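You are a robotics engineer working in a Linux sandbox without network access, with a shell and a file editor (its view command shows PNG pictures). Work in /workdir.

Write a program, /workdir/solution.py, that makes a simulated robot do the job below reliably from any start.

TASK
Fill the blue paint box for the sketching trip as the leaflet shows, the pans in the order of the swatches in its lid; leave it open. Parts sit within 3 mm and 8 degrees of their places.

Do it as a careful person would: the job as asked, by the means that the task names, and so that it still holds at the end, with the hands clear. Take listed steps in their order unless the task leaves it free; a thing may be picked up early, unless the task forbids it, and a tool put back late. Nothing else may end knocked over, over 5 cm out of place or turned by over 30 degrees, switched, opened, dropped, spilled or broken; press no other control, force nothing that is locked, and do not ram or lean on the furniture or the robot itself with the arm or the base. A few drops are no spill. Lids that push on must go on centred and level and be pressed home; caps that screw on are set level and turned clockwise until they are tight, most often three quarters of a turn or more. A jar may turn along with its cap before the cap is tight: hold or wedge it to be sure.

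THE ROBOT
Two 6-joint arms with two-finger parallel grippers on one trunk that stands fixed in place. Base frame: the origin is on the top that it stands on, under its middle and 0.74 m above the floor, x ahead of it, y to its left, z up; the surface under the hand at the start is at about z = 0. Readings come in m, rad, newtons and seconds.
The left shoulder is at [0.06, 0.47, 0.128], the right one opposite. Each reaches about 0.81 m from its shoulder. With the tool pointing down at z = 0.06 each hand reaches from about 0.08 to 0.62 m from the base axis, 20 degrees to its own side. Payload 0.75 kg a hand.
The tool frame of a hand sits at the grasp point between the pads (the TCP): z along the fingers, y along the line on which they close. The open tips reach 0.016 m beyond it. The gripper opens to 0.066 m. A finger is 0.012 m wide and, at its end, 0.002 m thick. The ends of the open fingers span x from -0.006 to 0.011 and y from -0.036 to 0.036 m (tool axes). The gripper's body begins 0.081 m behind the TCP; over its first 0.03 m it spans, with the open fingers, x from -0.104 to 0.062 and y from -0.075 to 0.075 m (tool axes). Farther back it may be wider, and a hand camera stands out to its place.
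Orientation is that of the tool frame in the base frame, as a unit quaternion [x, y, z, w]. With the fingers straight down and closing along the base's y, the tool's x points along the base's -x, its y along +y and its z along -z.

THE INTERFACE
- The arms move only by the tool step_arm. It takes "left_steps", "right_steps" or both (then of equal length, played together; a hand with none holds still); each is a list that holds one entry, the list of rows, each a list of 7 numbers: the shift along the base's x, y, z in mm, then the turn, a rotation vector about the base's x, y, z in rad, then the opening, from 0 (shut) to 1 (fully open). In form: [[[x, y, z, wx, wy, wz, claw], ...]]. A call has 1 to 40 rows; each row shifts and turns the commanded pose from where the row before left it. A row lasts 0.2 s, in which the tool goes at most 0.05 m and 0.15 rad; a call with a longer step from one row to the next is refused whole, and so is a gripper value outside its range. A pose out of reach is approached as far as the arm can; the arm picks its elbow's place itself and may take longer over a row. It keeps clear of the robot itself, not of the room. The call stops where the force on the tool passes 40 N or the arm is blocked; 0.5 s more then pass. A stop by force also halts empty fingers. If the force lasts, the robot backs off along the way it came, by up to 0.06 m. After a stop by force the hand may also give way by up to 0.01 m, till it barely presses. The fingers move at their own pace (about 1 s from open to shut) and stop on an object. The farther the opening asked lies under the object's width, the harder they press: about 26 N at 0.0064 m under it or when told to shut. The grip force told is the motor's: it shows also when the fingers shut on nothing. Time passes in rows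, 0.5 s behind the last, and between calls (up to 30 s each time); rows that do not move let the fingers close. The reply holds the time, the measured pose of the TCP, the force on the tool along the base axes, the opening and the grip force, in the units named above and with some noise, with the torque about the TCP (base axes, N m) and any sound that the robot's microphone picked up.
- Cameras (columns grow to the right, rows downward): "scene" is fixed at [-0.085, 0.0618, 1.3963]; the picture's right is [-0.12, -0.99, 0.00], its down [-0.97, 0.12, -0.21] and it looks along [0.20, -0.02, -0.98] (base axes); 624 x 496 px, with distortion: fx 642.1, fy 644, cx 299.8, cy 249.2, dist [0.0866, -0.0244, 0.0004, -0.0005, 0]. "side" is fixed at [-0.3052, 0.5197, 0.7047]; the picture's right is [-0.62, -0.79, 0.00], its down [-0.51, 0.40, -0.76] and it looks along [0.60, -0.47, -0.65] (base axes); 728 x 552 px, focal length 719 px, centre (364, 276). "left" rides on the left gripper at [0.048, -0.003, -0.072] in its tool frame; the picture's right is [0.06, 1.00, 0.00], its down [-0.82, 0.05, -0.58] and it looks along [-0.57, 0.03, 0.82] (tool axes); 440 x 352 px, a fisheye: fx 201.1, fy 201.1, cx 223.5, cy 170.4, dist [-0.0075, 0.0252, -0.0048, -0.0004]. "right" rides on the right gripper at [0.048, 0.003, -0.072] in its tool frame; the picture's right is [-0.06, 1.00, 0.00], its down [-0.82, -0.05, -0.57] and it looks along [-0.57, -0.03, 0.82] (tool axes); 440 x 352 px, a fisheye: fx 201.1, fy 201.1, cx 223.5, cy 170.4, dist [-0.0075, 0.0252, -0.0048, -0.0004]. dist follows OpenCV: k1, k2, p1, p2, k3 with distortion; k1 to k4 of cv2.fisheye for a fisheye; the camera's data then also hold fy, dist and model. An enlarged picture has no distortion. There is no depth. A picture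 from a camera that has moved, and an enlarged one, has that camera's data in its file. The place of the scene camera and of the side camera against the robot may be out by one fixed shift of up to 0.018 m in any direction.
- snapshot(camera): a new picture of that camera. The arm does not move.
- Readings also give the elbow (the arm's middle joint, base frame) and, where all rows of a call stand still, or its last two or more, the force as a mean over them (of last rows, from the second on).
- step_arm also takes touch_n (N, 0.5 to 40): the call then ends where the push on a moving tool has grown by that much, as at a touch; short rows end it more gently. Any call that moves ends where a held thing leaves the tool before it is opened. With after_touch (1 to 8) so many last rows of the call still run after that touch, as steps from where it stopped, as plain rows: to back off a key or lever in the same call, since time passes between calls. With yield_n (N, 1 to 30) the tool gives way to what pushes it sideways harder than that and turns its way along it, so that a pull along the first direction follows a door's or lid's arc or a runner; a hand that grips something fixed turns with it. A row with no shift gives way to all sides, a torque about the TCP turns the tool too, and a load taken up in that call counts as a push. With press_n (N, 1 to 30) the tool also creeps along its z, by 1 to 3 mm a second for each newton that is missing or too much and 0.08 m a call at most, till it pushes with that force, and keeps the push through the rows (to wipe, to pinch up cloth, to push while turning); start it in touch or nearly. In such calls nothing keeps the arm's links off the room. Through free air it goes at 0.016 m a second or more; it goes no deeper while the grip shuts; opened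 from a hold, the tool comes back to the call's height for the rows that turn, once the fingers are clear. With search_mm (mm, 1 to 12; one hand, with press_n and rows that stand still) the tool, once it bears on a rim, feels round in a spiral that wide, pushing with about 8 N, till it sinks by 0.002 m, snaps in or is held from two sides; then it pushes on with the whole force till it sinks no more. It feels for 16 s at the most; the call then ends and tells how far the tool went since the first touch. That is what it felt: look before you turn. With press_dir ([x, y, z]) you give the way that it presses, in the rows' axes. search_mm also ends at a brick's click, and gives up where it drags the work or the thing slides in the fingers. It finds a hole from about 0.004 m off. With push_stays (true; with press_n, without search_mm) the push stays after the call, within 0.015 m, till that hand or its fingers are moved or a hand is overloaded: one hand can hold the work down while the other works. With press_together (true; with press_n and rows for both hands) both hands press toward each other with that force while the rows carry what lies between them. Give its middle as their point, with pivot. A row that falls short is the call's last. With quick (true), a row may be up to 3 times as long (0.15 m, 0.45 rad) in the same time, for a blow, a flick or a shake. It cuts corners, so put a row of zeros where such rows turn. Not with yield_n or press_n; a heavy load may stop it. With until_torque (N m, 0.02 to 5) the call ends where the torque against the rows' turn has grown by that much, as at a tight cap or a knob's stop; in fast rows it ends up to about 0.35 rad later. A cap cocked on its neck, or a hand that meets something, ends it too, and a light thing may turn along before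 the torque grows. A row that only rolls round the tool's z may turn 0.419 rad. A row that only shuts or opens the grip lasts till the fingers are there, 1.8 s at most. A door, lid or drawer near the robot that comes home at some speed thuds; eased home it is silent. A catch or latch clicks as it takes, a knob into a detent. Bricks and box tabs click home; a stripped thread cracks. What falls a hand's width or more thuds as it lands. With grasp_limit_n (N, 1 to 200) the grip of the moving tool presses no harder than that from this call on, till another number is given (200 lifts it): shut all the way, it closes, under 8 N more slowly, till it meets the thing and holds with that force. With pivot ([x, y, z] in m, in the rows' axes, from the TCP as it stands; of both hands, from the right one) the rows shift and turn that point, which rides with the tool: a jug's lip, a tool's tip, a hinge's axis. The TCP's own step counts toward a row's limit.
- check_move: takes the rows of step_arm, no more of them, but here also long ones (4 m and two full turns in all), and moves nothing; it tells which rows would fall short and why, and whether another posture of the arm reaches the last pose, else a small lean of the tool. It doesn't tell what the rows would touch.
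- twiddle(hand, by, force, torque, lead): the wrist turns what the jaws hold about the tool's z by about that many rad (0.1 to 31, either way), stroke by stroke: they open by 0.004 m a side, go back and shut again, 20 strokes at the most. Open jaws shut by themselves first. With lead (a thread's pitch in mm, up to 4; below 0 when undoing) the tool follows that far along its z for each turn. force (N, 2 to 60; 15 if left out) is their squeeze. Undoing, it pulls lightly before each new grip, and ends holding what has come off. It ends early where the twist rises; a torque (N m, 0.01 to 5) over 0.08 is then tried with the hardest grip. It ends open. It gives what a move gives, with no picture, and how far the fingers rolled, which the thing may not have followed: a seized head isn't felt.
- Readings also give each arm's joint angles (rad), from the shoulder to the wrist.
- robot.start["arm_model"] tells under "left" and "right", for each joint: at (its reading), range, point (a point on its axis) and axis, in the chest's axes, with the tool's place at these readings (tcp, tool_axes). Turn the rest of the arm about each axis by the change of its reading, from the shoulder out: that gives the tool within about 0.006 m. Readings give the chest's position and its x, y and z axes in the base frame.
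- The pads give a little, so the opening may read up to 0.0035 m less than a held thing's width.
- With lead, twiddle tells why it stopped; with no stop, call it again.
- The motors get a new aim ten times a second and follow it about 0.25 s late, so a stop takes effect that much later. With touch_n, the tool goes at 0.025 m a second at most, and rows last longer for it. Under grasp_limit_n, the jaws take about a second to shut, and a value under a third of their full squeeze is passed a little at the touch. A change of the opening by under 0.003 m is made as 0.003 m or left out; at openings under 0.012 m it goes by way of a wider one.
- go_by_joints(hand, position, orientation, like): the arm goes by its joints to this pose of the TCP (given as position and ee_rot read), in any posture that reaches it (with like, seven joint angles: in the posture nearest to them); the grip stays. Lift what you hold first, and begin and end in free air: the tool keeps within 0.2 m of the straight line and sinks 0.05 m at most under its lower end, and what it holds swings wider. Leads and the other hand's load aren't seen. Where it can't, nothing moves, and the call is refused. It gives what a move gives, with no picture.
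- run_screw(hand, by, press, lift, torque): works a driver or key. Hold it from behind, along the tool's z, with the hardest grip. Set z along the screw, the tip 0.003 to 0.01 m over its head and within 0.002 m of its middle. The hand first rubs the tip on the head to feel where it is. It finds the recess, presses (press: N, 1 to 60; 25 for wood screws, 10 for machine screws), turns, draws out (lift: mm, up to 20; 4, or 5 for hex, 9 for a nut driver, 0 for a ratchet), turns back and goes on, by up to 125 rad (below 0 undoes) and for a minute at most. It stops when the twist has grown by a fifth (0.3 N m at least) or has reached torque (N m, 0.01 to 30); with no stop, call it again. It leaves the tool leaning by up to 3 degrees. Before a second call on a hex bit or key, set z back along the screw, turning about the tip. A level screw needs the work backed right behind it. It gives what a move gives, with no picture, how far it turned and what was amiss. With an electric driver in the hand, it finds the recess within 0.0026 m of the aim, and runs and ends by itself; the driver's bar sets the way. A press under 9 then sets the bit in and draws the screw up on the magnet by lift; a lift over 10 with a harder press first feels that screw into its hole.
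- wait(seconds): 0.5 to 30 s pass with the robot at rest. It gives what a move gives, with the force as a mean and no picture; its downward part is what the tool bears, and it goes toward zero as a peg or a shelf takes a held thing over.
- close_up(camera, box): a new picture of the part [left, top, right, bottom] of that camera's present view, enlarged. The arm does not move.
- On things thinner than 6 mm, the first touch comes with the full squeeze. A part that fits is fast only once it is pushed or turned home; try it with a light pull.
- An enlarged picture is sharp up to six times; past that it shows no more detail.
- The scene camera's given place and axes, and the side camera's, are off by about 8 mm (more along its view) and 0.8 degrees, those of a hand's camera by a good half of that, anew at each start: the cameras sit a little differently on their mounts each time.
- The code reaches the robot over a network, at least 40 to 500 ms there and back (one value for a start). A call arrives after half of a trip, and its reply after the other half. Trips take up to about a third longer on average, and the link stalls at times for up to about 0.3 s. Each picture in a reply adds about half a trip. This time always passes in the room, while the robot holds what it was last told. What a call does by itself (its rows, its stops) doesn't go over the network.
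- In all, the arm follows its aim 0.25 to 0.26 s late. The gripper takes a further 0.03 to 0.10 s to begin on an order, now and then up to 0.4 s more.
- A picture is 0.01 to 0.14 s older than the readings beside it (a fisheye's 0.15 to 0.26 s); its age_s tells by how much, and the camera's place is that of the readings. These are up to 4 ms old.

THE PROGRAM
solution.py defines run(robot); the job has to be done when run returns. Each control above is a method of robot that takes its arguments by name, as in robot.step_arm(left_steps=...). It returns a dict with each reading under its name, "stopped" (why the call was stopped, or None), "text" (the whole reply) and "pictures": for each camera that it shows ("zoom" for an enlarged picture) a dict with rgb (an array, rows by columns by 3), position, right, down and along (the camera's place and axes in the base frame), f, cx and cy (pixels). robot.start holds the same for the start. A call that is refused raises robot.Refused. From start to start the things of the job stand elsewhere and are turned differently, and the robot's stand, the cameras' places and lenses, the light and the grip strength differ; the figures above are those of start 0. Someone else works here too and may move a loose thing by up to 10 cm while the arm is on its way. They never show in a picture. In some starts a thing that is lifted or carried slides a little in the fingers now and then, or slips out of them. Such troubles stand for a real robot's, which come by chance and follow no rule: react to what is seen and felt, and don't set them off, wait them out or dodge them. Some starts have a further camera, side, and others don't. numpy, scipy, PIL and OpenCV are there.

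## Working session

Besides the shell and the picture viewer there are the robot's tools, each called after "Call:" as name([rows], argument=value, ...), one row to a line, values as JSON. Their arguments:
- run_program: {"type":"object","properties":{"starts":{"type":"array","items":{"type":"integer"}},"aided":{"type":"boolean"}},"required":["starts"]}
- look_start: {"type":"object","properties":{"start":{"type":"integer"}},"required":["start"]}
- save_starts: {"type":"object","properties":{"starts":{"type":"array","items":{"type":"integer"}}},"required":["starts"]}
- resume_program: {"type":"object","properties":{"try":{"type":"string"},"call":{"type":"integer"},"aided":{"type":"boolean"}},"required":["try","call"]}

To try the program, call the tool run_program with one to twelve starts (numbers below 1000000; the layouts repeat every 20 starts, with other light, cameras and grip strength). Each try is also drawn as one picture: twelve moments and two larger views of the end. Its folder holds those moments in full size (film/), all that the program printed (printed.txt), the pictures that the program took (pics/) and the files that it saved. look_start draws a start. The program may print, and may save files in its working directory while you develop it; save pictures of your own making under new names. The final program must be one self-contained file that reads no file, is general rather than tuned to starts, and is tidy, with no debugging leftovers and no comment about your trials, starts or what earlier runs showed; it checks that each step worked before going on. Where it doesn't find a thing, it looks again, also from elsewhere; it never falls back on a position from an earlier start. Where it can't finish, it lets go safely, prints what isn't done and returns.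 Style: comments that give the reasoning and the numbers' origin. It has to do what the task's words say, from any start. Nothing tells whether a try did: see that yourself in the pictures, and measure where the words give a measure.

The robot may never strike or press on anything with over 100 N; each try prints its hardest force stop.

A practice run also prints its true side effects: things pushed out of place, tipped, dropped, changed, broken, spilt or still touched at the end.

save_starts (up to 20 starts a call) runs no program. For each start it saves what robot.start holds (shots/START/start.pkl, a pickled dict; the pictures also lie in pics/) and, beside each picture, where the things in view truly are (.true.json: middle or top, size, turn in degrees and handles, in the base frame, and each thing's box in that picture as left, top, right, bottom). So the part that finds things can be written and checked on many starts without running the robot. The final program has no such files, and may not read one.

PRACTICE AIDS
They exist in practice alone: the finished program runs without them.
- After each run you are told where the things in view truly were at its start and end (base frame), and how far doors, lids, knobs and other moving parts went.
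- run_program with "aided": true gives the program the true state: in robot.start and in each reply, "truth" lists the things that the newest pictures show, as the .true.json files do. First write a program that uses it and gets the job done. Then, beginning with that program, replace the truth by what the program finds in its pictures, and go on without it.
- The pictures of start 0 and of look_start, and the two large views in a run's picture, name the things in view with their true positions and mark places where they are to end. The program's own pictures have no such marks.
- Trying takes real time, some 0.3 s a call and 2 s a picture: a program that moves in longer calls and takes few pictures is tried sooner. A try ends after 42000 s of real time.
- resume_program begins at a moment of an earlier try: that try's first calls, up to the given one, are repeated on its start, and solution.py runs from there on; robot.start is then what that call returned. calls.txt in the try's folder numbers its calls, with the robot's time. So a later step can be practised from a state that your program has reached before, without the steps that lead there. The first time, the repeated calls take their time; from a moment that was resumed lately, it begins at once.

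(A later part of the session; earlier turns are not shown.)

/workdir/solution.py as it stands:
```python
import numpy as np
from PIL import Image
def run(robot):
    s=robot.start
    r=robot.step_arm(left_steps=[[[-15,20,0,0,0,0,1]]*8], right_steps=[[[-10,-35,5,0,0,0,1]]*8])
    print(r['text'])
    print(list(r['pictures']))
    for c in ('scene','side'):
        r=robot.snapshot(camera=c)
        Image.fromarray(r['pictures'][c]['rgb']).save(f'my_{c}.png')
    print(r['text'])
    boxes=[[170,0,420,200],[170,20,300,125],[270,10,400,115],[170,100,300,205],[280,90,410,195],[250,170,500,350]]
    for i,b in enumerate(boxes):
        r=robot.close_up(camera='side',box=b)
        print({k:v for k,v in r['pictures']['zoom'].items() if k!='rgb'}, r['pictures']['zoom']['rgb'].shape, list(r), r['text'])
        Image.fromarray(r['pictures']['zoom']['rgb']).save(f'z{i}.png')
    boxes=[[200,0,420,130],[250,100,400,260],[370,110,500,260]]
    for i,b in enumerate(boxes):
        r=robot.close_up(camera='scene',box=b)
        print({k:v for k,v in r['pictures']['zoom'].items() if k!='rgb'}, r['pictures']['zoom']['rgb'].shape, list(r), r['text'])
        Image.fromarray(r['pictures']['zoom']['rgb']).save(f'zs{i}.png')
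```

View /workdir/runs/003_start0/z0.png

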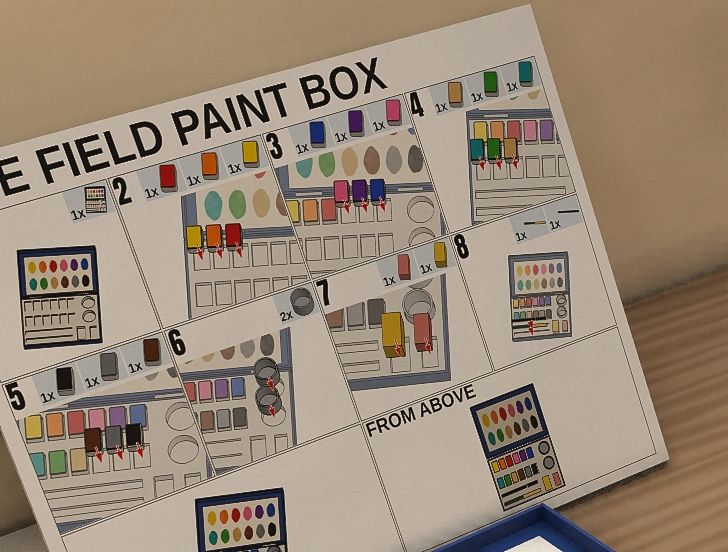

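View /workdir/runs/003_start0/zs0.png

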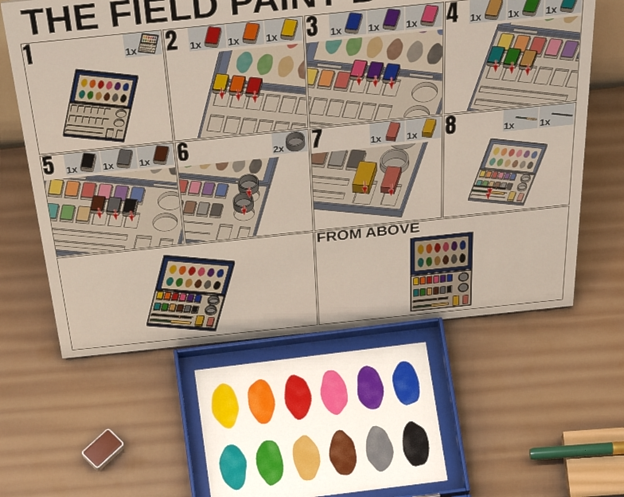

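View /workdir/runs/003_start0/z4.png

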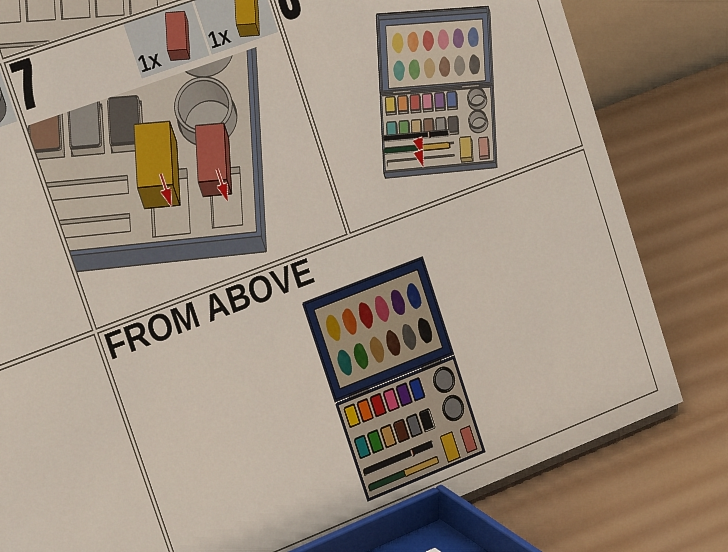

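View /workdir/runs/003_start0/z2.png

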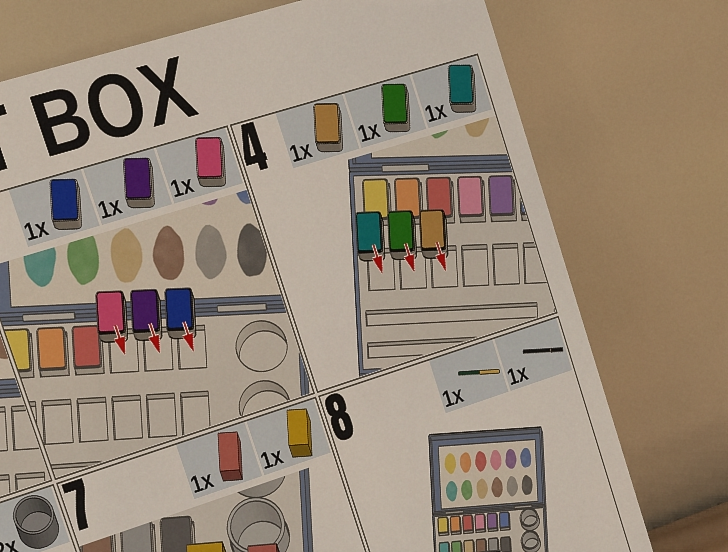

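View /workdir/runs/003_start0/z3.png

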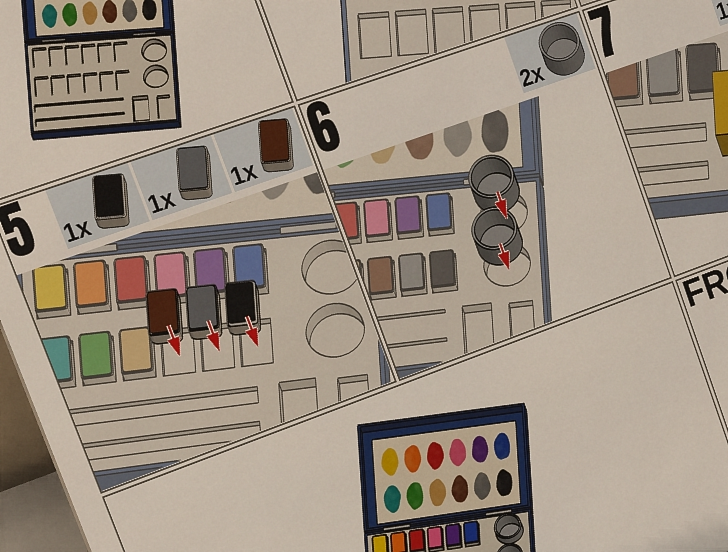

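View /workdir/runs/003_start0/z5.png

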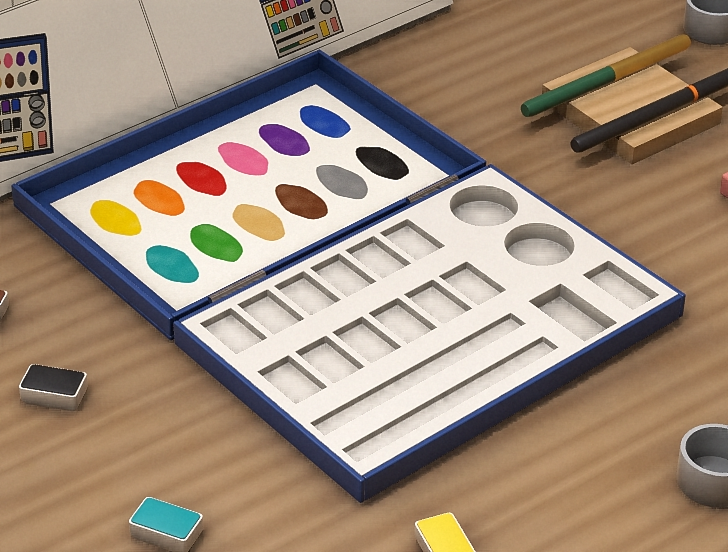

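View /workdir/runs/003_start0/film.png

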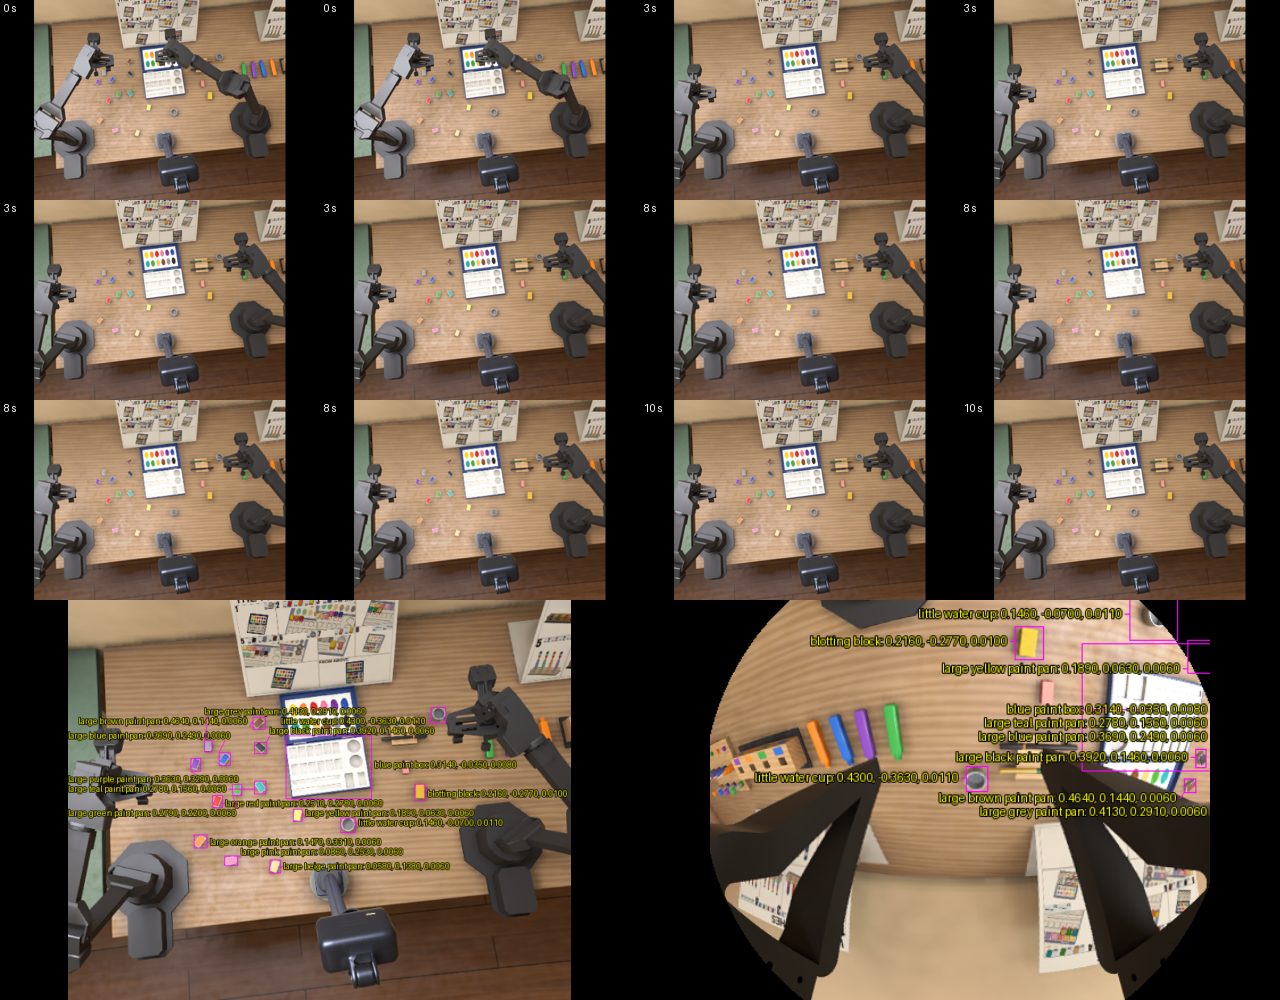

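```bash
cd /workdir
cat > dev/base.py <<'EOF'
import numpy as np, pickle, cv2
from scipy.spatial.transform import Rotation as Rot
DOWN=np.diag([-1.,1.,-1.])
def Rz(a): return Rot.from_rotvec([0,0,a]).as_matrix()
def tool(yaw,lean=0): return Rz(yaw)@DOWN@Rot.from_rotvec([0,lean,0]).as_matrix()
class Dev:
    def __init__(s,robot):
        s.r=robot; s.last=robot.start; s.log=[]; s.cmd={h:s.pose(h) for h in('left','right')}; s.grip={'left':1.,'right':1.}
    def pose(s,h): return np.array(s.last[h+'_position'],float), Rot.from_quat(s.last[h+'_ee_rot']).as_matrix()
    def rows(s,h,p,R,grip=None,step=0.04,turn=0.13,hold=0):
        p0,R0=s.cmd[h]; g=s.grip[h] if grip is None else grip
        d=np.array(p)-p0; w=Rot.from_matrix(R@R0.T).as_rotvec()
        n=max(1,int(np.ceil(max(np.linalg.norm(d)/step,np.linalg.norm(w)/turn))))
        return [[*(d/n*1000).tolist(),*(w/n).tolist(),g]]*n+[[0,0,0,0,0,0,g]]*hold
    def go(s,h,p,R,grip=None,step=0.04,turn=0.13,hold=0,**k):
        rows=s.rows(h,p,R,grip,step,turn,hold)
        for i in range(0,len(rows),40):
            s.last=s.r.step_arm(**{h+'_steps':[rows[i:i+40]]},**k)
        s.cmd[h]=(np.array(p,float),R); s.grip[h]=rows[0][6]
        return s.last
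    def err(s,h):
        p,R=s.pose(h); return np.round((p-s.cmd[h][0])*1000,1),np.round(np.degrees(Rot.from_matrix(R@s.cmd[h][1].T).as_rotvec()),2)
    def shot(s,cam,box=None,tag=''):
        r=s.r.snapshot(camera=cam) if box is None else s.r.close_up(camera=cam,box=box)
        pic=r['pictures'][cam if box is None else 'zoom']
        s.log.append(dict(tag=tag,cam=cam,box=box,pic=pic,read={k:v for k,v in s.last.items() if k not in('pictures','text')},truth=r.get('truth'),keys=list(r)))
        return pic
    def save(s): pickle.dump(dict(log=s.log,start=s.r.start),open('log.pkl','wb'))
EOF
cat dev/base.py > solution.py; cat >> solution.py <<'EOF'
def run(robot):
    import time
    d=Dev(robot)
    d.go('right',[0.26,-0.35,0.28],tool(0))
    h='left'
    d.go(h,[0.30,0.10,0.15],tool(0)); print(d.err(h))
    for i in range(3):
        d.go(h,*d.cmd[h]); print('zero',d.err(h),d.last['time'])
    for ax in range(3):
        for sg in (1,-1):
            for i in range(8):
                p=d.cmd[h][0].copy(); p[ax]+=sg*0.001
                d.go(h,p,d.cmd[h][1]); print(ax,sg,d.err(h),d.last[h+'_position'],d.last[h+'_wrist_force'])
    t=time.time()
    d.go(h,[0.33,0.05,0.08],tool(0)); print(d.err(h))
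    d.shot(h,tag='a'); d.shot(h,[0,0,440,352],tag='b'); d.shot(h,[110,60,330,236],tag='c'); d.shot(h,[180,110,260,174],tag='d');d.shot(h,[60,100,160,180],tag='d')
    print(time.time()-t)
    for g in (0.5,0.25,0.0):
        d.go(h,*d.cmd[h],grip=g,hold=3); print(d.last[h+'_gripper_width'])
        d.shot(h,tag='g')
    d.shot('side',[250,100,500,350])
    for e in d.log: print(e['keys'],{k:v for k,v in e['pic'].items() if k!='rgb'},e['pic']['rgb'].shape)
    d.save()
EOF
```

```text
(no output)
```

Call:
run_program(starts=[0], aided=true)

```text
start 0: the program ran to its end; ended at 70 s after 66 calls; force stops 0; side effects: none; picture: runs/004_start0/film.png
truly, at the start (base frame, m): blue paint box middle [0.314, -0.035, 0.008], turned -89.0 degrees; large yellow paint pan middle [0.189, 0.063, 0.006], turned 73.0 degrees; large orange paint pan middle [0.147, 0.331, 0.006], turned 47.0 degrees; large red paint pan middle [0.251, 0.278, 0.006], turned 68.0 degrees; large pink paint pan middle [0.086, 0.253, 0.006], turned -174.0 degrees; large purple paint pan middle [0.363, 0.329, 0.006], turned 67.0 degrees; large blue paint pan middle [0.369, 0.249, 0.006], turned -129.0 degrees; large teal paint pan middle [0.278, 0.156, 0.006], turned 117.0 degrees; large green paint pan middle [0.279, 0.22, 0.006], turned 80.0 degrees; large beige paint pan middle [0.058, 0.138, 0.006], turned 64.0 degrees; large brown paint pan middle [0.464, 0.144, 0.006], turned -142.0 degrees; large grey paint pan middle [0.413, 0.291, 0.006], turned -94.0 degrees; large black paint pan middle [0.392, 0.146, 0.006], turned 129.0 degrees; little water cup middle [0.146, -0.07, 0.011], turned 39.0 degrees; little water cup middle [0.43, -0.363, 0.011], turned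 175.0 degrees; blotting block middle [0.216, -0.277, 0.01], turned -99.0 degrees
truly, at the end (base frame, m): blue paint box middle [0.314, -0.035, 0.008], turned -89.0 degrees; large yellow paint pan middle [0.189, 0.063, 0.006], turned 73.0 degrees; large orange paint pan middle [0.147, 0.331, 0.006], turned 47.0 degrees; large red paint pan middle [0.251, 0.278, 0.006], turned 68.0 degrees; large pink paint pan middle [0.086, 0.253, 0.006], turned -174.0 degrees; large purple paint pan middle [0.363, 0.329, 0.006], turned 67.0 degrees; large blue paint pan middle [0.369, 0.249, 0.006], turned -129.0 degrees; large teal paint pan middle [0.278, 0.156, 0.006], turned 117.0 degrees; large green paint pan middle [0.279, 0.22, 0.006], turned 80.0 degrees; large beige paint pan middle [0.058, 0.138, 0.006], turned 64.0 degrees; large brown paint pan middle [0.464, 0.144, 0.006], turned -142.0 degrees; large grey paint pan middle [0.413, 0.291, 0.006], turned -94.0 degrees; large black paint pan middle [0.392, 0.146, 0.006], turned 129.0 degrees; little water cup middle [0.146, -0.07, 0.011], turned 39.0 degrees; little water cup middle [0.43, -0.363, 0.011], turned 175.0 degrees; blotting block middle [0.216, -0.277, 0.01], turned -99.0 degrees
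 440, 3)
['stopped', 'text', '1.59 times; it has an f, cx and cy of its own', 'truth', 'pictures'] {'position': array([0.2812, 0.0515, 0.1493]), 'right': array([-0.0603,  0.9982,  0.0113]), 'down': array([0.8169, 0.0428, 0.5751]), 'along': array([ 0.5736,  0.044 , -0.8179]), 'f': 319.8, 'cx': 228.6, 'cy': 270.0, 'age_s': 0.172} (440, 440, 3)
['stopped', 'text', '5.25 times; it has an f, cx and cy of its own', 'truth', 'pictures'] {'position': array([0.2812, 0.0515, 0.1493]), 'right': array([-0.0603,  0.9982,  0.0113]), 'down': array([0.8169, 0.0428, 0.5751]), 'along': array([ 0.5736,  0.0439, -0.8179]), 'f': 1055.7, 'cx': 239.7, 'cy': 376.5, 'age_s': 0.183} (440, 440, 3)
['stopped', 'text', '2.80 times; it has an f, cx and cy of its own', 'truth', 'pictures'] {'position': array([0.2812, 0.0515, 0.1493]), 'right': array([-0.0603,  0.9982,  0.0113]), 'down': array([0.8169, 0.0428, 0.5751]), 'along': array([ 0.5736,  0.0439, -0.8179]), 'f': 562.8, 'cx': 624.1, 'cy': 336.8, 'age_s': 0.196} (440, 440, 3)
['stopped', 'text', 'taken', 'truth', 'pictures'] {'position': array([0.2816, 0.0511, 0.1492]), 'right': array([-0.0607,  0.9981,  0.0077]), 'down': array([0.8157, 0.0452, 0.5766]), 'along': array([ 0.5752,  0.0412, -0.817 ]), 'f': 201.1, 'cx': 223.5, 'cy': 170.4, 'fy': 201.1, 'dist': array([-0.0075,  0.0252, -0.0048, -0.0004]), 'model': 'fisheye', 'age_s': 0.178} (352, 440, 3)
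['stopped', 'text', 'taken', 'truth', 'pictures'] {'position': array([0.2811, 0.0507, 0.1492]), 'right': array([-0.0615,  0.9981,  0.006 ]), 'down': array([0.8173, 0.0469, 0.5743]), 'along': array([ 0.573 ,  0.0402, -0.8186]), 'f': 201.1, 'cx': 223.5, 'cy': 170.4, 'fy': 201.1, 'dist': array([-0.0075,  0.0252, -0.0048, -0.0004]), 'model': 'fisheye', 'age_s': 0.186} (352, 440, 3)
['stopped', 'text', 'taken', 'truth', 'pictures'] {'position': array([0.2816, 0.0509, 0.1488]), 'right': array([-0.0631,  0.998 ,  0.0086]), 'down': array([0.8145, 0.0465, 0.5782]), 'along': array([ 0.5767,  0.0434, -0.8159]), 'f': 201.1, 'cx': 223.5, 'cy': 170.4, 'fy': 201.1, 'dist': array([-0.0075,  0.0252, -0.0048, -0.0004]), 'model': 'fisheye', 'age_s': 0.194} (352, 440, 3)
['stopped', 'text', '2.21 times; it has an f, cx and cy of its own', 'truth', 'pictures'] {'position': array([-0.3052,  0.5197,  0.7047]), 'right': array([-0.6188, -0.7856,  0.    ]), 'down': array([-0.5085,  0.4005, -0.7622]), 'along': array([ 0.5988, -0.4717, -0.6473]), 'f': 1588.5, 'cx': 339.7, 'cy': 388.6, 'age_s': 0.083} (552, 728, 3)
```

```bash
cd /workdir; cat runs/004_start0/printed.txt | cut -c1-420; ls runs/004_start0/pics
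```

```text
(array([-3.1,  4.8, -1.7]), array([0.69, 0.11, 0.  ]))
zero (array([-2.3,  3.5, -2. ]), array([0.57, 0.  , 0.11])) 5.4
zero (array([-2.3,  3.5, -2. ]), array([0.57, 0.  , 0.11])) 6.5
zero (array([-2.3,  3.5, -2. ]), array([0.57, 0.  , 0.11])) 7.5
0 1 (array([-3.2,  3.4, -1.8]), array([0.46, 0.  , 0.11])) [0.2978, 0.1034, 0.1482] [-6.8, 7.9, -2.7]
0 1 (array([-3.8,  2.6, -1.3]), array([ 0.46, -0.11,  0.11])) [0.2982, 0.1026, 0.1487] [-6.8, 10.2, -2.4]
0 1 (array([-4.7,  2.4, -1.8]), array([ 0.46, -0.11,  0.  ])) [0.2983, 0.1024, 0.1482] [-6.7, 10.4, -2.5]
0 1 (array([-4.2,  1.5, -1.6]), array([ 0.34, -0.11,  0.  ])) [0.2998, 0.1015, 0.1484] [-7.6, 10.0, -2.8]
0 1 (array([-3.8,  2.2, -2.2]), array([ 0.34, -0.11,  0.  ])) [0.3012, 0.1022, 0.1478] [-7.0, 10.3, -2.9]
0 1 (array([-4.2,  1.5, -1.8]), array([ 0.34, -0.11,  0.  ])) [0.3018, 0.1015, 0.1482] [-7.9, 9.3, -3.5]
0 1 (array([-4.6,  1.8, -1.5]), array([ 0.34, -0.11,  0.  ])) [0.3024, 0.1018, 0.1485] [-6.6, 10.1, -4.0]
0 1 (array([-4.3,  1.8, -1.1]), array([ 0.34, -0.11,  0.  ])) [0.3037, 0.1018, 0.1489] [-7.6, 11.4, -4.6]
0 -1 (array([-3.3,  1.8, -1.6]), array([ 0.34, -0.11,  0.  ])) [0.3037, 0.1018, 0.1484] [-7.2, 10.4, -1.9]
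0 -1 (array([-2.3,  1.8, -1.6]), array([ 0.34, -0.11,  0.  ])) [0.3037, 0.1018, 0.1484] [-5.9, 6.7, -2.3]
0 -1 (array([-1.3,  1.7, -1.6]), array([ 0.34, -0.11,  0.11])) [0.3037, 0.1017, 0.1484] [-2.2, 3.8, -1.3]
0 -1 (array([-0.4,  1.7, -1.6]), array([ 0.34, -0.11,  0.11])) [0.3036, 0.1017, 0.1484] [-0.1, -0.1, 2.3]
0 -1 (array([ 0.1,  1.4, -1.8]), array([ 0.34, -0.11,  0.11])) [0.3031, 0.1014, 0.1482] [3.8, -3.6, 2.2]
0 -1 (array([-0.6,  1. , -2.3]), array([0.46, 0.  , 0.11])) [0.3014, 0.101, 0.1477] [4.2, -6.5, 3.8]
0 -1 (array([ 0. ,  1.2, -3.2]), array([0.57, 0.  , 0.11])) [0.301, 0.1012, 0.1468] [5.3, -6.8, 3.2]
0 -1 (array([ 0. ,  1.2, -4.1]), array([0.69, 0.11, 0.11])) [0.3, 0.1012, 0.1459] [5.8, -8.4, 2.8]
1 1 (array([-0.6,  0.5, -4.9]), array([0.8 , 0.23, 0.11])) [0.2994, 0.1015, 0.1451] [6.4, -9.0, 3.0]
1 1 (array([-1. ,  0.2, -6.4]), array([0.92, 0.23, 0.11])) [0.299, 0.1022, 0.1436] [7.4, -11.5, 2.7]
1 1 (array([-1.2, -0.2, -7.4]), array([1.03, 0.34, 0.11])) [0.2988, 0.1028, 0.1426] [7.2, -10.9, 0.7]
1 1 (array([-1.4, -0.7, -8.2]), array([1.03, 0.34, 0.  ])) [0.2986, 0.1033, 0.1418] [7.9, -13.6, 1.7]
1 1 (array([-2.1, -0.8, -9.2]), array([1.15, 0.34, 0.  ])) [0.2979, 0.1042, 0.1408] [8.0, -14.4, 1.3]
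1 1 (array([-2.6, -0.5, -8.6]), array([1.15, 0.34, 0.  ])) [0.2974, 0.1055, 0.1414] [8.2, -14.9, 1.2]
1 1 (array([-2.4, -1.1, -8.4]), array([1.03, 0.34, 0.  ])) [0.2976, 0.1059, 0.1416] [8.3, -13.7, 0.5]
1 1 (array([-2. , -0.6, -7.9]), array([1.03, 0.34, 0.  ])) [0.298, 0.1074, 0.1421] [9.4, -14.0, 0.6]
1 -1 (array([-1.9,  0.2, -8. ]), array([1.03, 0.34, 0.  ])) [0.2981, 0.1072, 0.142] [7.4, -11.1, 0.8]
1 -1 (array([-1.9,  1.2, -8. ]), array([1.03, 0.34, 0.  ])) [0.2981, 0.1072, 0.142] [4.0, -7.2, -0.4]
1 -1 (array([-1.9,  2.2, -8. ]), array([1.03, 0.34, 0.  ])) [0.2981, 0.1072, 0.142] [-0.3, -2.7, -2.8]
1 -1 (array([-1.9,  3.2, -8. ]), array([1.03, 0.34, 0.  ])) [0.2981, 0.1072, 0.142] [-1.2, 2.9, -3.5]
1 -1 (array([-1.4,  3.2, -7. ]), array([0.92, 0.23, 0.11])) [0.2986, 0.1062, 0.143] [-3.0, 4.1, -4.5]
1 -1 (array([-0.9,  3.3, -5.4]), array([0.69, 0.11, 0.11])) [0.2991, 0.1053, 0.1446] [-3.4, 6.3, -5.4]
1 -1 (array([-0.8,  3.6, -3.8]), array([0.57, 0.  , 0.11])) [0.2992, 0.1046, 0.1462] [-4.1, 7.6, -4.6]
1 -1 (array([-1. ,  3.6, -3.2]), array([0.46, 0.  , 0.11])) [0.299, 0.1036, 0.1468] [-5.3, 9.2, -3.3]
2 1 (array([-1. ,  3.6, -3.9]), array([0.46, 0.  , 0.11])) [0.299, 0.1036, 0.1471] [-4.5, 8.1, -4.2]
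2 1 (array([-1.3,  2.8, -3. ]), array([0.46, 0.  , 0.11])) [0.2987, 0.1028, 0.149] [-4.4, 9.7, -4.1]
2 1 (array([-1.4,  3. , -3.7]), array([0.46, 0.  , 0.11])) [0.2986, 0.103, 0.1493] [-4.9, 8.6, -3.2]
2 1 (array([-1.7,  3.1, -3.8]), array([0.57, 0.  , 0.11])) [0.2983, 0.1031, 0.1502] [-5.4, 8.8, -4.0]
2 1 (array([-1.8,  3.2, -4.6]), array([0.69, 0.11, 0.11])) [0.2982, 0.1032, 0.1504] [-4.1, 7.0, -4.7]
2 1 (array([-1.5,  2.9, -4.1]), array([0.57, 0.  , 0.11])) [0.2985, 0.1029, 0.1519] [-4.7, 6.9, -3.3]
2 1 (array([-1.5,  2.9, -4.6]), array([0.57, 0.  , 0.11])) [0.2985, 0.1029, 0.1524] [-5.0, 7.4, -3.8]
2 1 (array([-1.5,  2.9, -4.7]), array([0.57, 0.  , 0.11])) [0.2985, 0.1029, 0.1533] [-4.4, 7.6, -4.6]
2 -1 (array([-1.5,  2.9, -3.7]), array([0.57, 0.  , 0.11])) [0.2985, 0.1029, 0.1533] [-3.7, 7.0, -2.7]
2 -1 (array([-1.4,  2.9, -2.7]), array([0.57, 0.  , 0.11])) [0.2986, 0.1029, 0.1533] [-1.4, 4.3, 0.3]
2 -1 (array([-1.2,  2.6, -1.7]), array([0.46, 0.  , 0.11])) [0.2988, 0.1026, 0.1533] [-0.4, 2.1, -0.2]
2 -1 (array([-0.7,  2. , -1. ]), array([ 0.34, -0.11,  0.11])) [0.2993, 0.102, 0.153] [1.6, -2.6, 4.1]
2 -1 (array([-0.5,  1.6,  0. ]), array([ 0.23, -0.23,  0.11])) [0.2995, 0.1016, 0.153] [2.7, -2.8, 4.2]
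2 -1 (array([-0.6,  1.5, -0.1]), array([ 0.23, -0.23,  0.11])) [0.2994, 0.1015, 0.1519] [2.5, -3.8, 4.2]
2 -1 (array([-0.7,  1.8, -0.3]), array([ 0.34, -0.23,  0.11])) [0.2993, 0.1018, 0.1507] [2.3, -3.2, 3.9]
2 -1 (array([-0.8,  1.9, -0.4]), array([ 0.34, -0.23,  0.11])) [0.2992, 0.1019, 0.1496] [2.5, -4.0, 2.2]
(array([-2.1,  6.6, -1.8]), array([0.69, 0.11, 0.11]))
3.2693958282470703
0.033
0.0169
0.0
['stopped', 'text', 'taken', 'truth', 'pictures'] {'position': array([0.2811, 0.0518, 0.1494]), 'right': array([-0.0605,  0.9981,  0.0116]), 'down': array([0.817 , 0.0428, 0.575 ]), 'along': array([ 0.5734,  0.0443, -0.818 ]), 'f': 201.1, 'cx': 223.5, 'cy': 170.4, 'fy': 201.1, 'dist': array([-0.0075,  0.0252, -0.0048, -0.0004]), 'model': 'fisheye', 'age_s': 0.198} (352, 440, 3)
['stopped', 'text', '0.51 times; it has an f, cx and cy of its own', 'truth', 'pictures'] {'position': array([0.2812, 0.0515, 0.1493]), 'right': array([-0.0603,  0.9982,  0.0113]), 'down': array([0.8169, 0.0428, 0.5751]), 'along': array([ 0.5736,  0.0439, -0.8179]), 'f': 102.6, 'cx': 219.8, 'cy': 219.8, 'age_s': 0.185} (440, 440, 3)
['stopped', 'text', '1.59 times; it has an f, cx and cy of its own', 'truth', 'pictures'] {'position': array([0.2812, 0.0515, 0.1493]), 'right': array([-0.0603,  0.9982,  0.0113]), 'down': array([0.8169, 0.0428, 0.5751]), 'along': array([ 0.5736,  0.044 , -0.8179]), 'f': 319.8, 'cx': 228.6, 'cy': 270.0, 'age_s': 0.172} (440, 440, 3)
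['stopped', 'text', '5.25 times; it has an f, cx and cy of its own', 'truth', 'pictures'] {'position': array([0.2812, 0.0515, 0.1493]), 'right': array([-0.0603,  0.9982,  0.0113]), 'down': array([0.8169, 0.0428, 0.5751]), 'along': array([ 0.5736,  0.0439, -0.8179]), 'f': 1055.7, 'cx': 239.7, 'cy': 376.5, 'age_s': 0.183} (440, 440, 3)
['stopped', 'text', '2.80 times; it has an f, cx and cy of its own', 'truth', 'pictures'] {'position': array([0.2812, 0.0515, 0.1493]), 'right': array([-0.0603,  0.9982,  0.0113]), 'down': array([0.8169, 0.0428, 0.5751]), 'along': array([ 0.5736,  0.0439, -0.8179]), 'f': 562.8, 'cx': 624.1, 'cy': 336.8, 'age_s': 0.196} (440, 440, 3)
['stopped', 'text', 'taken', 'truth', 'pictures'] {'position': array([0.2816, 0.0511, 0.1492]), 'right': array([-0.0607,  0.9981,  0.0077]), 'down': array([0.8157, 0.0452, 0.5766]), 'along': array([ 0.5752,  0.0412, -0.817 ]), 'f': 201.1, 'cx': 223.5, 'cy': 170.4, 'fy': 201.1, 'dist': array([-0.0075,  0.0252, -0.0048, -0.0004]), 'model': 'fisheye', 'age_s': 0.178} (352, 440, 3)
['stopped', 'text', 'taken', 'truth', 'pictures'] {'position': array([0.2811, 0.0507, 0.1492]), 'right': array([-0.0615,  0.9981,  0.006 ]), 'down': array([0.8173, 0.0469, 0.5743]), 'along': array([ 0.573 ,  0.0402, -0.8186]), 'f': 201.1, 'cx': 223.5, 'cy': 170.4, 'fy': 201.1, 'dist': array([-0.0075,  0.0252, -0.0048, -0.0004]), 'model': 'fisheye', 'age_s': 0.186} (352, 440, 3)
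['stopped', 'text', 'taken', 'truth', 'pictures'] {'position': array([0.2816, 0.0509, 0.1488]), 'right': array([-0.0631,  0.998 ,  0.0086]), 'down': array([0.8145, 0.0465, 0.5782]), 'along': array([ 0.5767,  0.0434, -0.8159]), 'f': 201.1, 'cx': 223.5, 'cy': 170.4, 'fy': 201.1, 'dist': array([-0.0075,  0.0252, -0.0048, -0.0004]), 'model': 'fisheye', 'age_s': 0.194} (352, 440, 3)
['stopped', 'text', '2.21 times; it has an f, cx and cy of its own', 'truth', 'pictures'] {'position': array([-0.3052,  0.5197,  0.7047]), 'right': array([-0.6188, -0.7856,  0.    ]), 'down': array([-0.5085,  0.4005, -0.7622]), 'along': array([ 0.5988, -0.4717, -0.6473]), 'f': 1588.5, 'cx': 339.7, 'cy': 388.6, 'age_s': 0.083} (552, 728, 3)
000_left.json
000_left.png
000_right.json
000_right.png
000_scene.json
000_scene.png
000_side.json
000_side.png
066_left.json
066_left.png
067_zoom.json
067_zoom.png
068_zoom.json
068_zoom.png
069_zoom.json
069_zoom.png
070_zoom.json
070_zoom.png
073_left.json
073_left.png
075_left.json
075_left.png
077_left.json
077_left.png
079_zoom.json
079_zoom.png
```

```bash
cd /workdir && cat > dev/mont.py <<'EOF'
import sys, numpy as np
from PIL import Image
def mont(ims,out,cols=3,scale=1.0):
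    ims=[Image.open(i).convert('RGB') if isinstance(i,str) else (Image.fromarray(i) if isinstance(i,np.ndarray) else i) for i in ims]
    if scale!=1: ims=[i.resize((int(i.width*scale),int(i.height*scale)),Image.LANCZOS) for i in ims]
    w=max(i.width for i in ims); h=max(i.height for i in ims); rows=(len(ims)+cols-1)//cols
    W=Image.new('RGB',(w*min(cols,len(ims)),h*rows))
    for k,i in enumerate(ims): W.paste(i,((k%cols)*w,(k//cols)*h))
    W.save(out)
if __name__=='__main__':
    mont(sys.argv[4:],sys.argv[1],int(sys.argv[2]),float(sys.argv[3]))
EOF
cd runs/004_start0/pics; python3 /workdir/dev/mont.py /workdir/dev/m.png 3 1 066_left.png 067_zoom.png 068_zoom.png 069_zoom.png 070_zoom.png 073_left.png 075_left.png 077_left.png
```

```text
(no output)
```

View /workdir/dev/m.png

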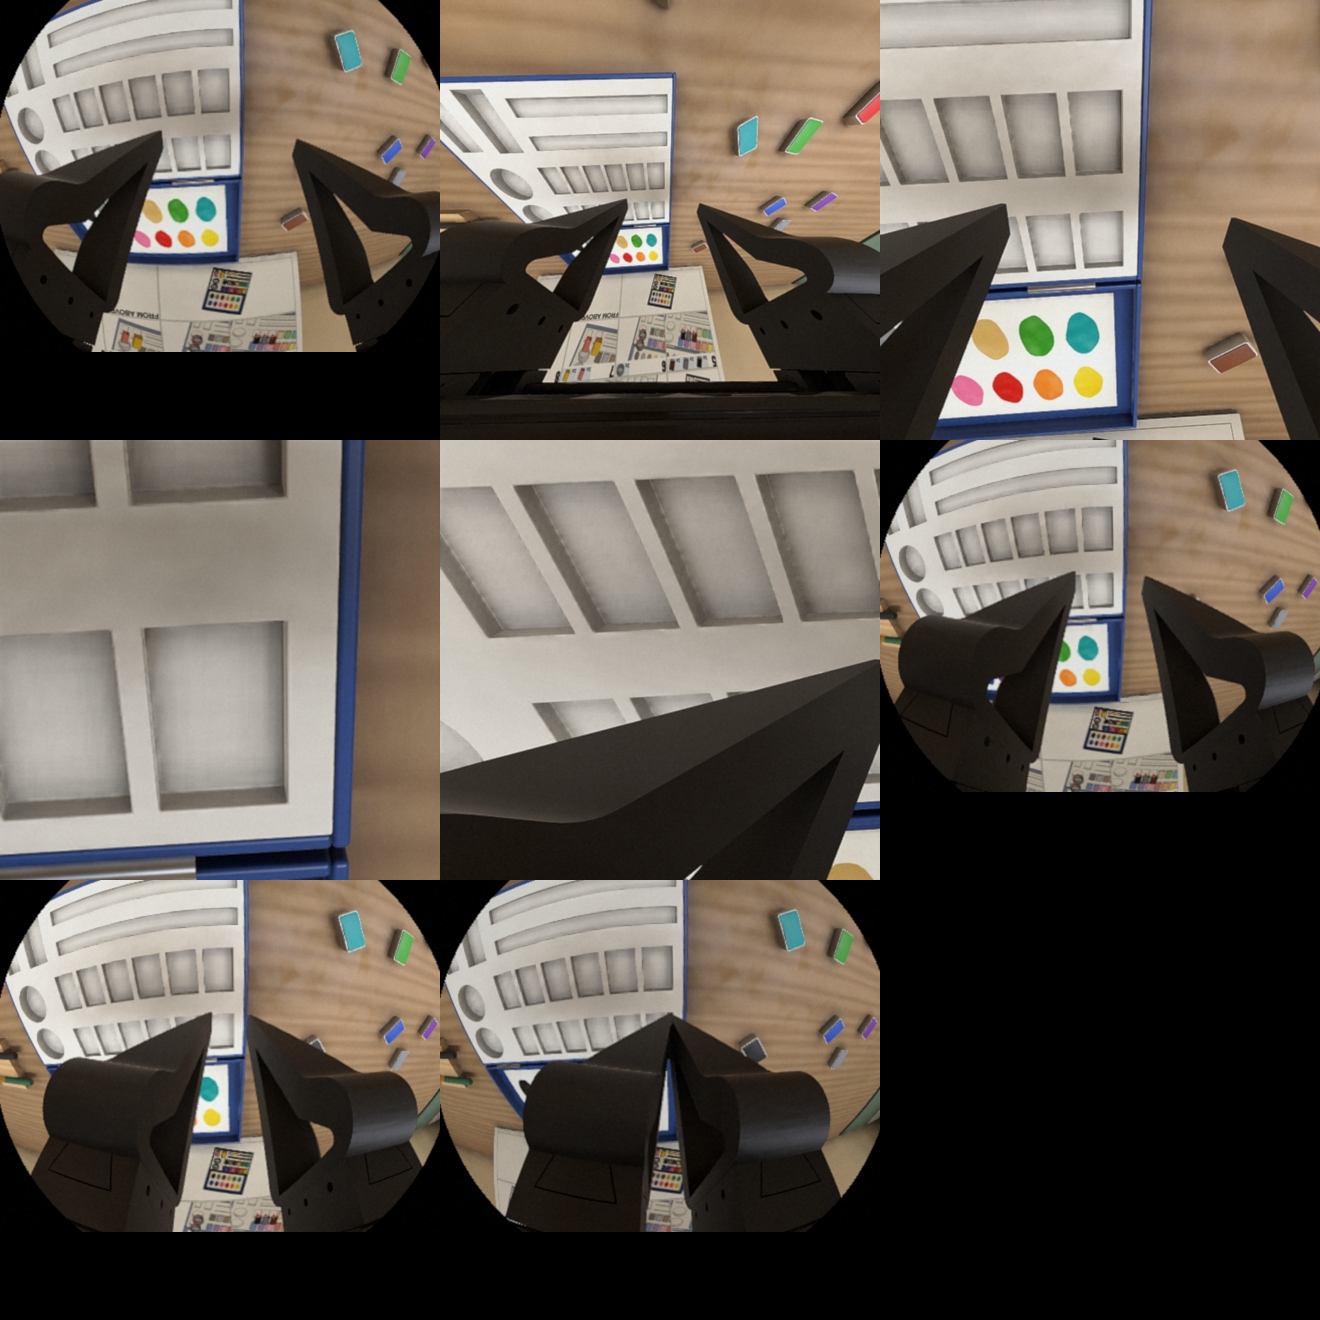

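View /workdir/runs/004_start0/pics/079_zoom.png

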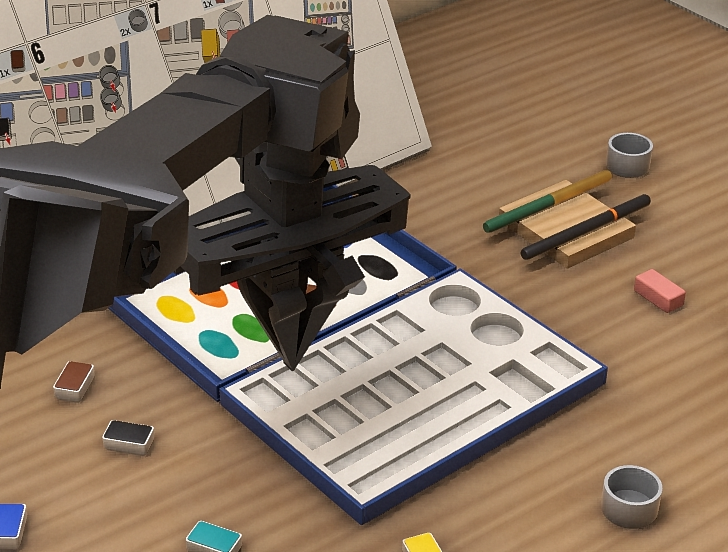

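```bash
cd /workdir
python3 - <<'EOF'
import pickle,numpy as np
for i in range(20):
    s=pickle.load(open(f'shots/{i}/start.pkl','rb'))
    m=s['arm_model']
    out=[]
    for h in('left','right'):
        P=np.array(m[h]['point']); out.append((P[1].round(3).tolist(),round(np.linalg.norm(P[3]-P[1]),4),round(np.linalg.norm(P[5]-P[3]),4),round(np.linalg.norm(np.array(m[h]['tcp'])-P[5]),4)))
    p=s['pictures']['left']
    print(i,s['chest position'],out[0],s['left_position'],s['right_position'],p['rgb'].shape,p['f'],p['cx'],p['cy'],s['left_gripper_width'])
EOF
cat dev/base.py > solution.py; cat >> solution.py <<'EOF'
def run(robot):
    d=Dev(robot)
    d.go('right',[0.26,-0.35,0.28],tool(0))
    h='left'
    # look at the box from many poses
    for p,yaw,lean in [([0.33,0.03,0.14],0,0),([0.28,0.02,0.12],0,0.6),([0.33,0.03,0.07],0,0),([0.33,0.03,0.10],-0.7,0),([0.33,0.0,0.10],-1.57,0),([0.33,-0.04,0.10],-1.57,-0.3),([0.30,0.03,0.12],-1.57,0.3),([0.30,0.03,0.10],1.57,0),([0.30,-0.02,0.10],1.57,0.3),([0.30,0.05,0.10],0.7,0),([0.30,0.15,0.16],0,0),([0.30,0.25,0.2],-1.2,0),([0.2,0.15,0.16],-0.7,0)]:
        d.go(h,p,tool(yaw,lean),hold=2); print(d.err(h),d.last['stopped'],d.last['left_joint angles'])
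        d.shot(h,tag='v'); d.shot(h,[120,30,320,200],tag='z')
    d.go(h,[0.21,0.42,0.28],tool(0))
    h='right'
    for p,yaw,lean in [([0.33,-0.08,0.14],0,0),([0.28,-0.08,0.12],0,0.6),([0.33,-0.10,0.07],0,0),([0.33,-0.08,0.10],0.7,0),([0.33,-0.06,0.10],1.57,0),([0.30,-0.1,0.10],-1.57,0),([0.36,-0.24,0.08],0,0),([0.36,-0.24,0.08],1.57,0),([0.28,-0.25,0.06],0,0),([0.45,-0.05,0.18],0,-0.3)]:
        d.go(h,p,tool(yaw,lean),hold=2); print(d.err(h),d.last['stopped'],d.last['right_joint angles'])
        d.shot(h,tag='v'); d.shot(h,[120,30,320,200],tag='z')
    d.go(h,[0.21,-0.42,0.28],tool(0))
    d.shot('scene'); d.shot('scene',[265,160,385,255]); d.shot('scene',[365,125,469,220]); d.shot('side',[320,125,380,195])
    d.save()
EOF
```

```text
0 [-0.0, 0.0001, 0.128] ([0.06, 0.47, 0.0], np.float64(0.3059), np.float64(0.3001), np.float64(0.1997)) [0.3263, 0.2618, 0.294] [0.346, -0.0704, 0.2343] (352, 440, 3) 201.1 223.5 170.4 0.0659
1 [0.0001, -0.0001, 0.1279] ([0.06, 0.47, 0.0], np.float64(0.3059), np.float64(0.3), np.float64(0.1997)) [0.3222, 0.2665, 0.2659] [0.3494, -0.0472, 0.2105] (352, 440, 3) 201.1 223.5 170.4 0.0659
2 [-0.0001, 0.0002, 0.1281] ([0.06, 0.47, 0.0], np.float64(0.3059), np.float64(0.3), np.float64(0.1998)) [0.282, 0.2143, 0.3198] [0.3495, -0.0525, 0.2103] (352, 440, 3) 201.1 223.5 170.4 0.066
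3 [0.0, 0.0001, 0.128] ([0.06, 0.47, 0.0], np.float64(0.3059), np.float64(0.3), np.float64(0.1997)) [0.2761, 0.314, 0.3415] [0.2886, -0.0078, 0.2099] (352, 440, 3) 201.1 223.5 170.4 0.0659
4 [-0.0, 0.0, 0.128] ([0.06, 0.47, 0.0], np.float64(0.3059), np.float64(0.3001), np.float64(0.1997)) [0.3298, 0.2564, 0.2127] [0.3439, -0.0758, 0.2106] (352, 440, 3) 201.1 223.5 170.4 0.066
5 [-0.0, -0.0, 0.128] ([0.06, 0.47, 0.0], np.float64(0.3059), np.float64(0.3), np.float64(0.1997)) [0.2937, 0.1977, 0.2869] [0.3369, -0.1025, 0.2392] (352, 440, 3) 201.1 223.5 170.4 0.066
6 [0.0001, 0.0001, 0.128] ([0.06, 0.47, 0.0], np.float64(0.3059), np.float64(0.2999), np.float64(0.1997)) [0.3014, 0.1848, 0.2475] [0.3433, -0.0802, 0.2107] (352, 440, 3) 201.1 223.5 170.4 0.0661
7 [-0.0, -0.0001, 0.1281] ([0.06, 0.47, 0.0], np.float64(0.3059), np.float64(0.3), np.float64(0.1997)) [0.3142, 0.1613, 0.2368] [0.3305, -0.1219, 0.2115] (352, 440, 3) 201.1 223.5 170.4 0.0659
8 [-0.0001, 0.0001, 0.1281] ([0.06, 0.47, 0.0], np.float64(0.3059), np.float64(0.3), np.float64(0.1997)) [0.3669, 0.1987, 0.2121] [0.343, -0.0812, 0.2382] (352, 440, 3) 201.1 223.5 170.4 0.0659
9 [0.0002, -0.0003, 0.128] ([0.06, 0.47, 0.0], np.float64(0.3058), np.float64(0.3), np.float64(0.1997)) [0.3043, 0.2872, 0.3299] [0.3522, -0.0247, 0.21] (352, 440, 3) 201.1 223.5 170.4 0.0659
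10 [0.0, 0.0001, 0.1281] ([0.06, 0.47, 0.0], np.float64(0.3059), np.float64(0.3), np.float64(0.1997)) [0.3783, 0.1738, 0.2116] [0.3265, -0.1316, 0.2111] (352, 440, 3) 201.1 223.5 170.4 0.066
11 [0.0001, 0.0001, 0.128] ([0.06, 0.47, 0.0], np.float64(0.3059), np.float64(0.3), np.float64(0.1997)) [0.3237, 0.3299, 0.319] [0.2894, 0.0072, 0.2109] (352, 440, 3) 201.1 223.5 170.4 0.066
12 [0.0, 0.0002, 0.128] ([0.06, 0.47, 0.0], np.float64(0.3059), np.float64(0.2999), np.float64(0.1997)) [0.3635, 0.4209, 0.2779] [0.2888, 0.0062, 0.2109] (352, 440, 3) 201.1 223.5 170.4 0.066
13 [-0.0, 0.0001, 0.1279] ([0.06, 0.47, 0.0], np.float64(0.3059), np.float64(0.3), np.float64(0.1997)) [0.3133, 0.2768, 0.2425] [0.347, -0.0615, 0.2101] (352, 440, 3) 201.1 223.5 170.4 0.066
14 [-0.0, -0.0, 0.128] ([0.06, 0.47, 0.0], np.float64(0.3059), np.float64(0.2999), np.float64(0.1997)) [0.2949, 0.1954, 0.2876] [0.2835, -0.0538, 0.2667] (352, 440, 3) 201.1 223.5 170.4 0.0661
15 [-0.0001, 0.0, 0.128] ([0.06, 0.47, 0.0], np.float64(0.3059), np.float64(0.3), np.float64(0.1998)) [0.2983, 0.2942, 0.3427] [0.395, -0.4701, 0.2028] (352, 440, 3) 201.1 223.5 170.4 0.0659
16 [0.0, -0.0001, 0.1279] ([0.06, 0.47, 0.0], np.float64(0.3059), np.float64(0.3), np.float64(0.1997)) [0.376, 0.18, 0.2114] [0.33, -0.1239, 0.2116] (352, 440, 3) 201.1 223.5 170.4 0.066
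17 [-0.0, 0.0, 0.128] ([0.06, 0.47, 0.0], np.float64(0.3059), np.float64(0.2999), np.float64(0.1997)) [0.3316, 0.2546, 0.2751] [0.2887, -0.0155, 0.212] (352, 440, 3) 201.1 223.5 170.4 0.066
18 [-0.0001, 0.0001, 0.128] ([0.06, 0.47, 0.0], np.float64(0.3059), np.float64(0.3), np.float64(0.1997)) [0.3608, 0.2663, 0.2366] [0.283, -0.0567, 0.2611] (352, 440, 3) 201.1 223.5 170.4 0.066
19 [-0.0001, -0.0001, 0.128] ([0.06, 0.47, 0.0], np.float64(0.3059), np.float64(0.2999), np.float64(0.1997)) [0.319, 0.1514, 0.2756] [0.3385, -0.0957, 0.2109] (352, 440, 3) 201.1 223.5 170.4 0.066
```

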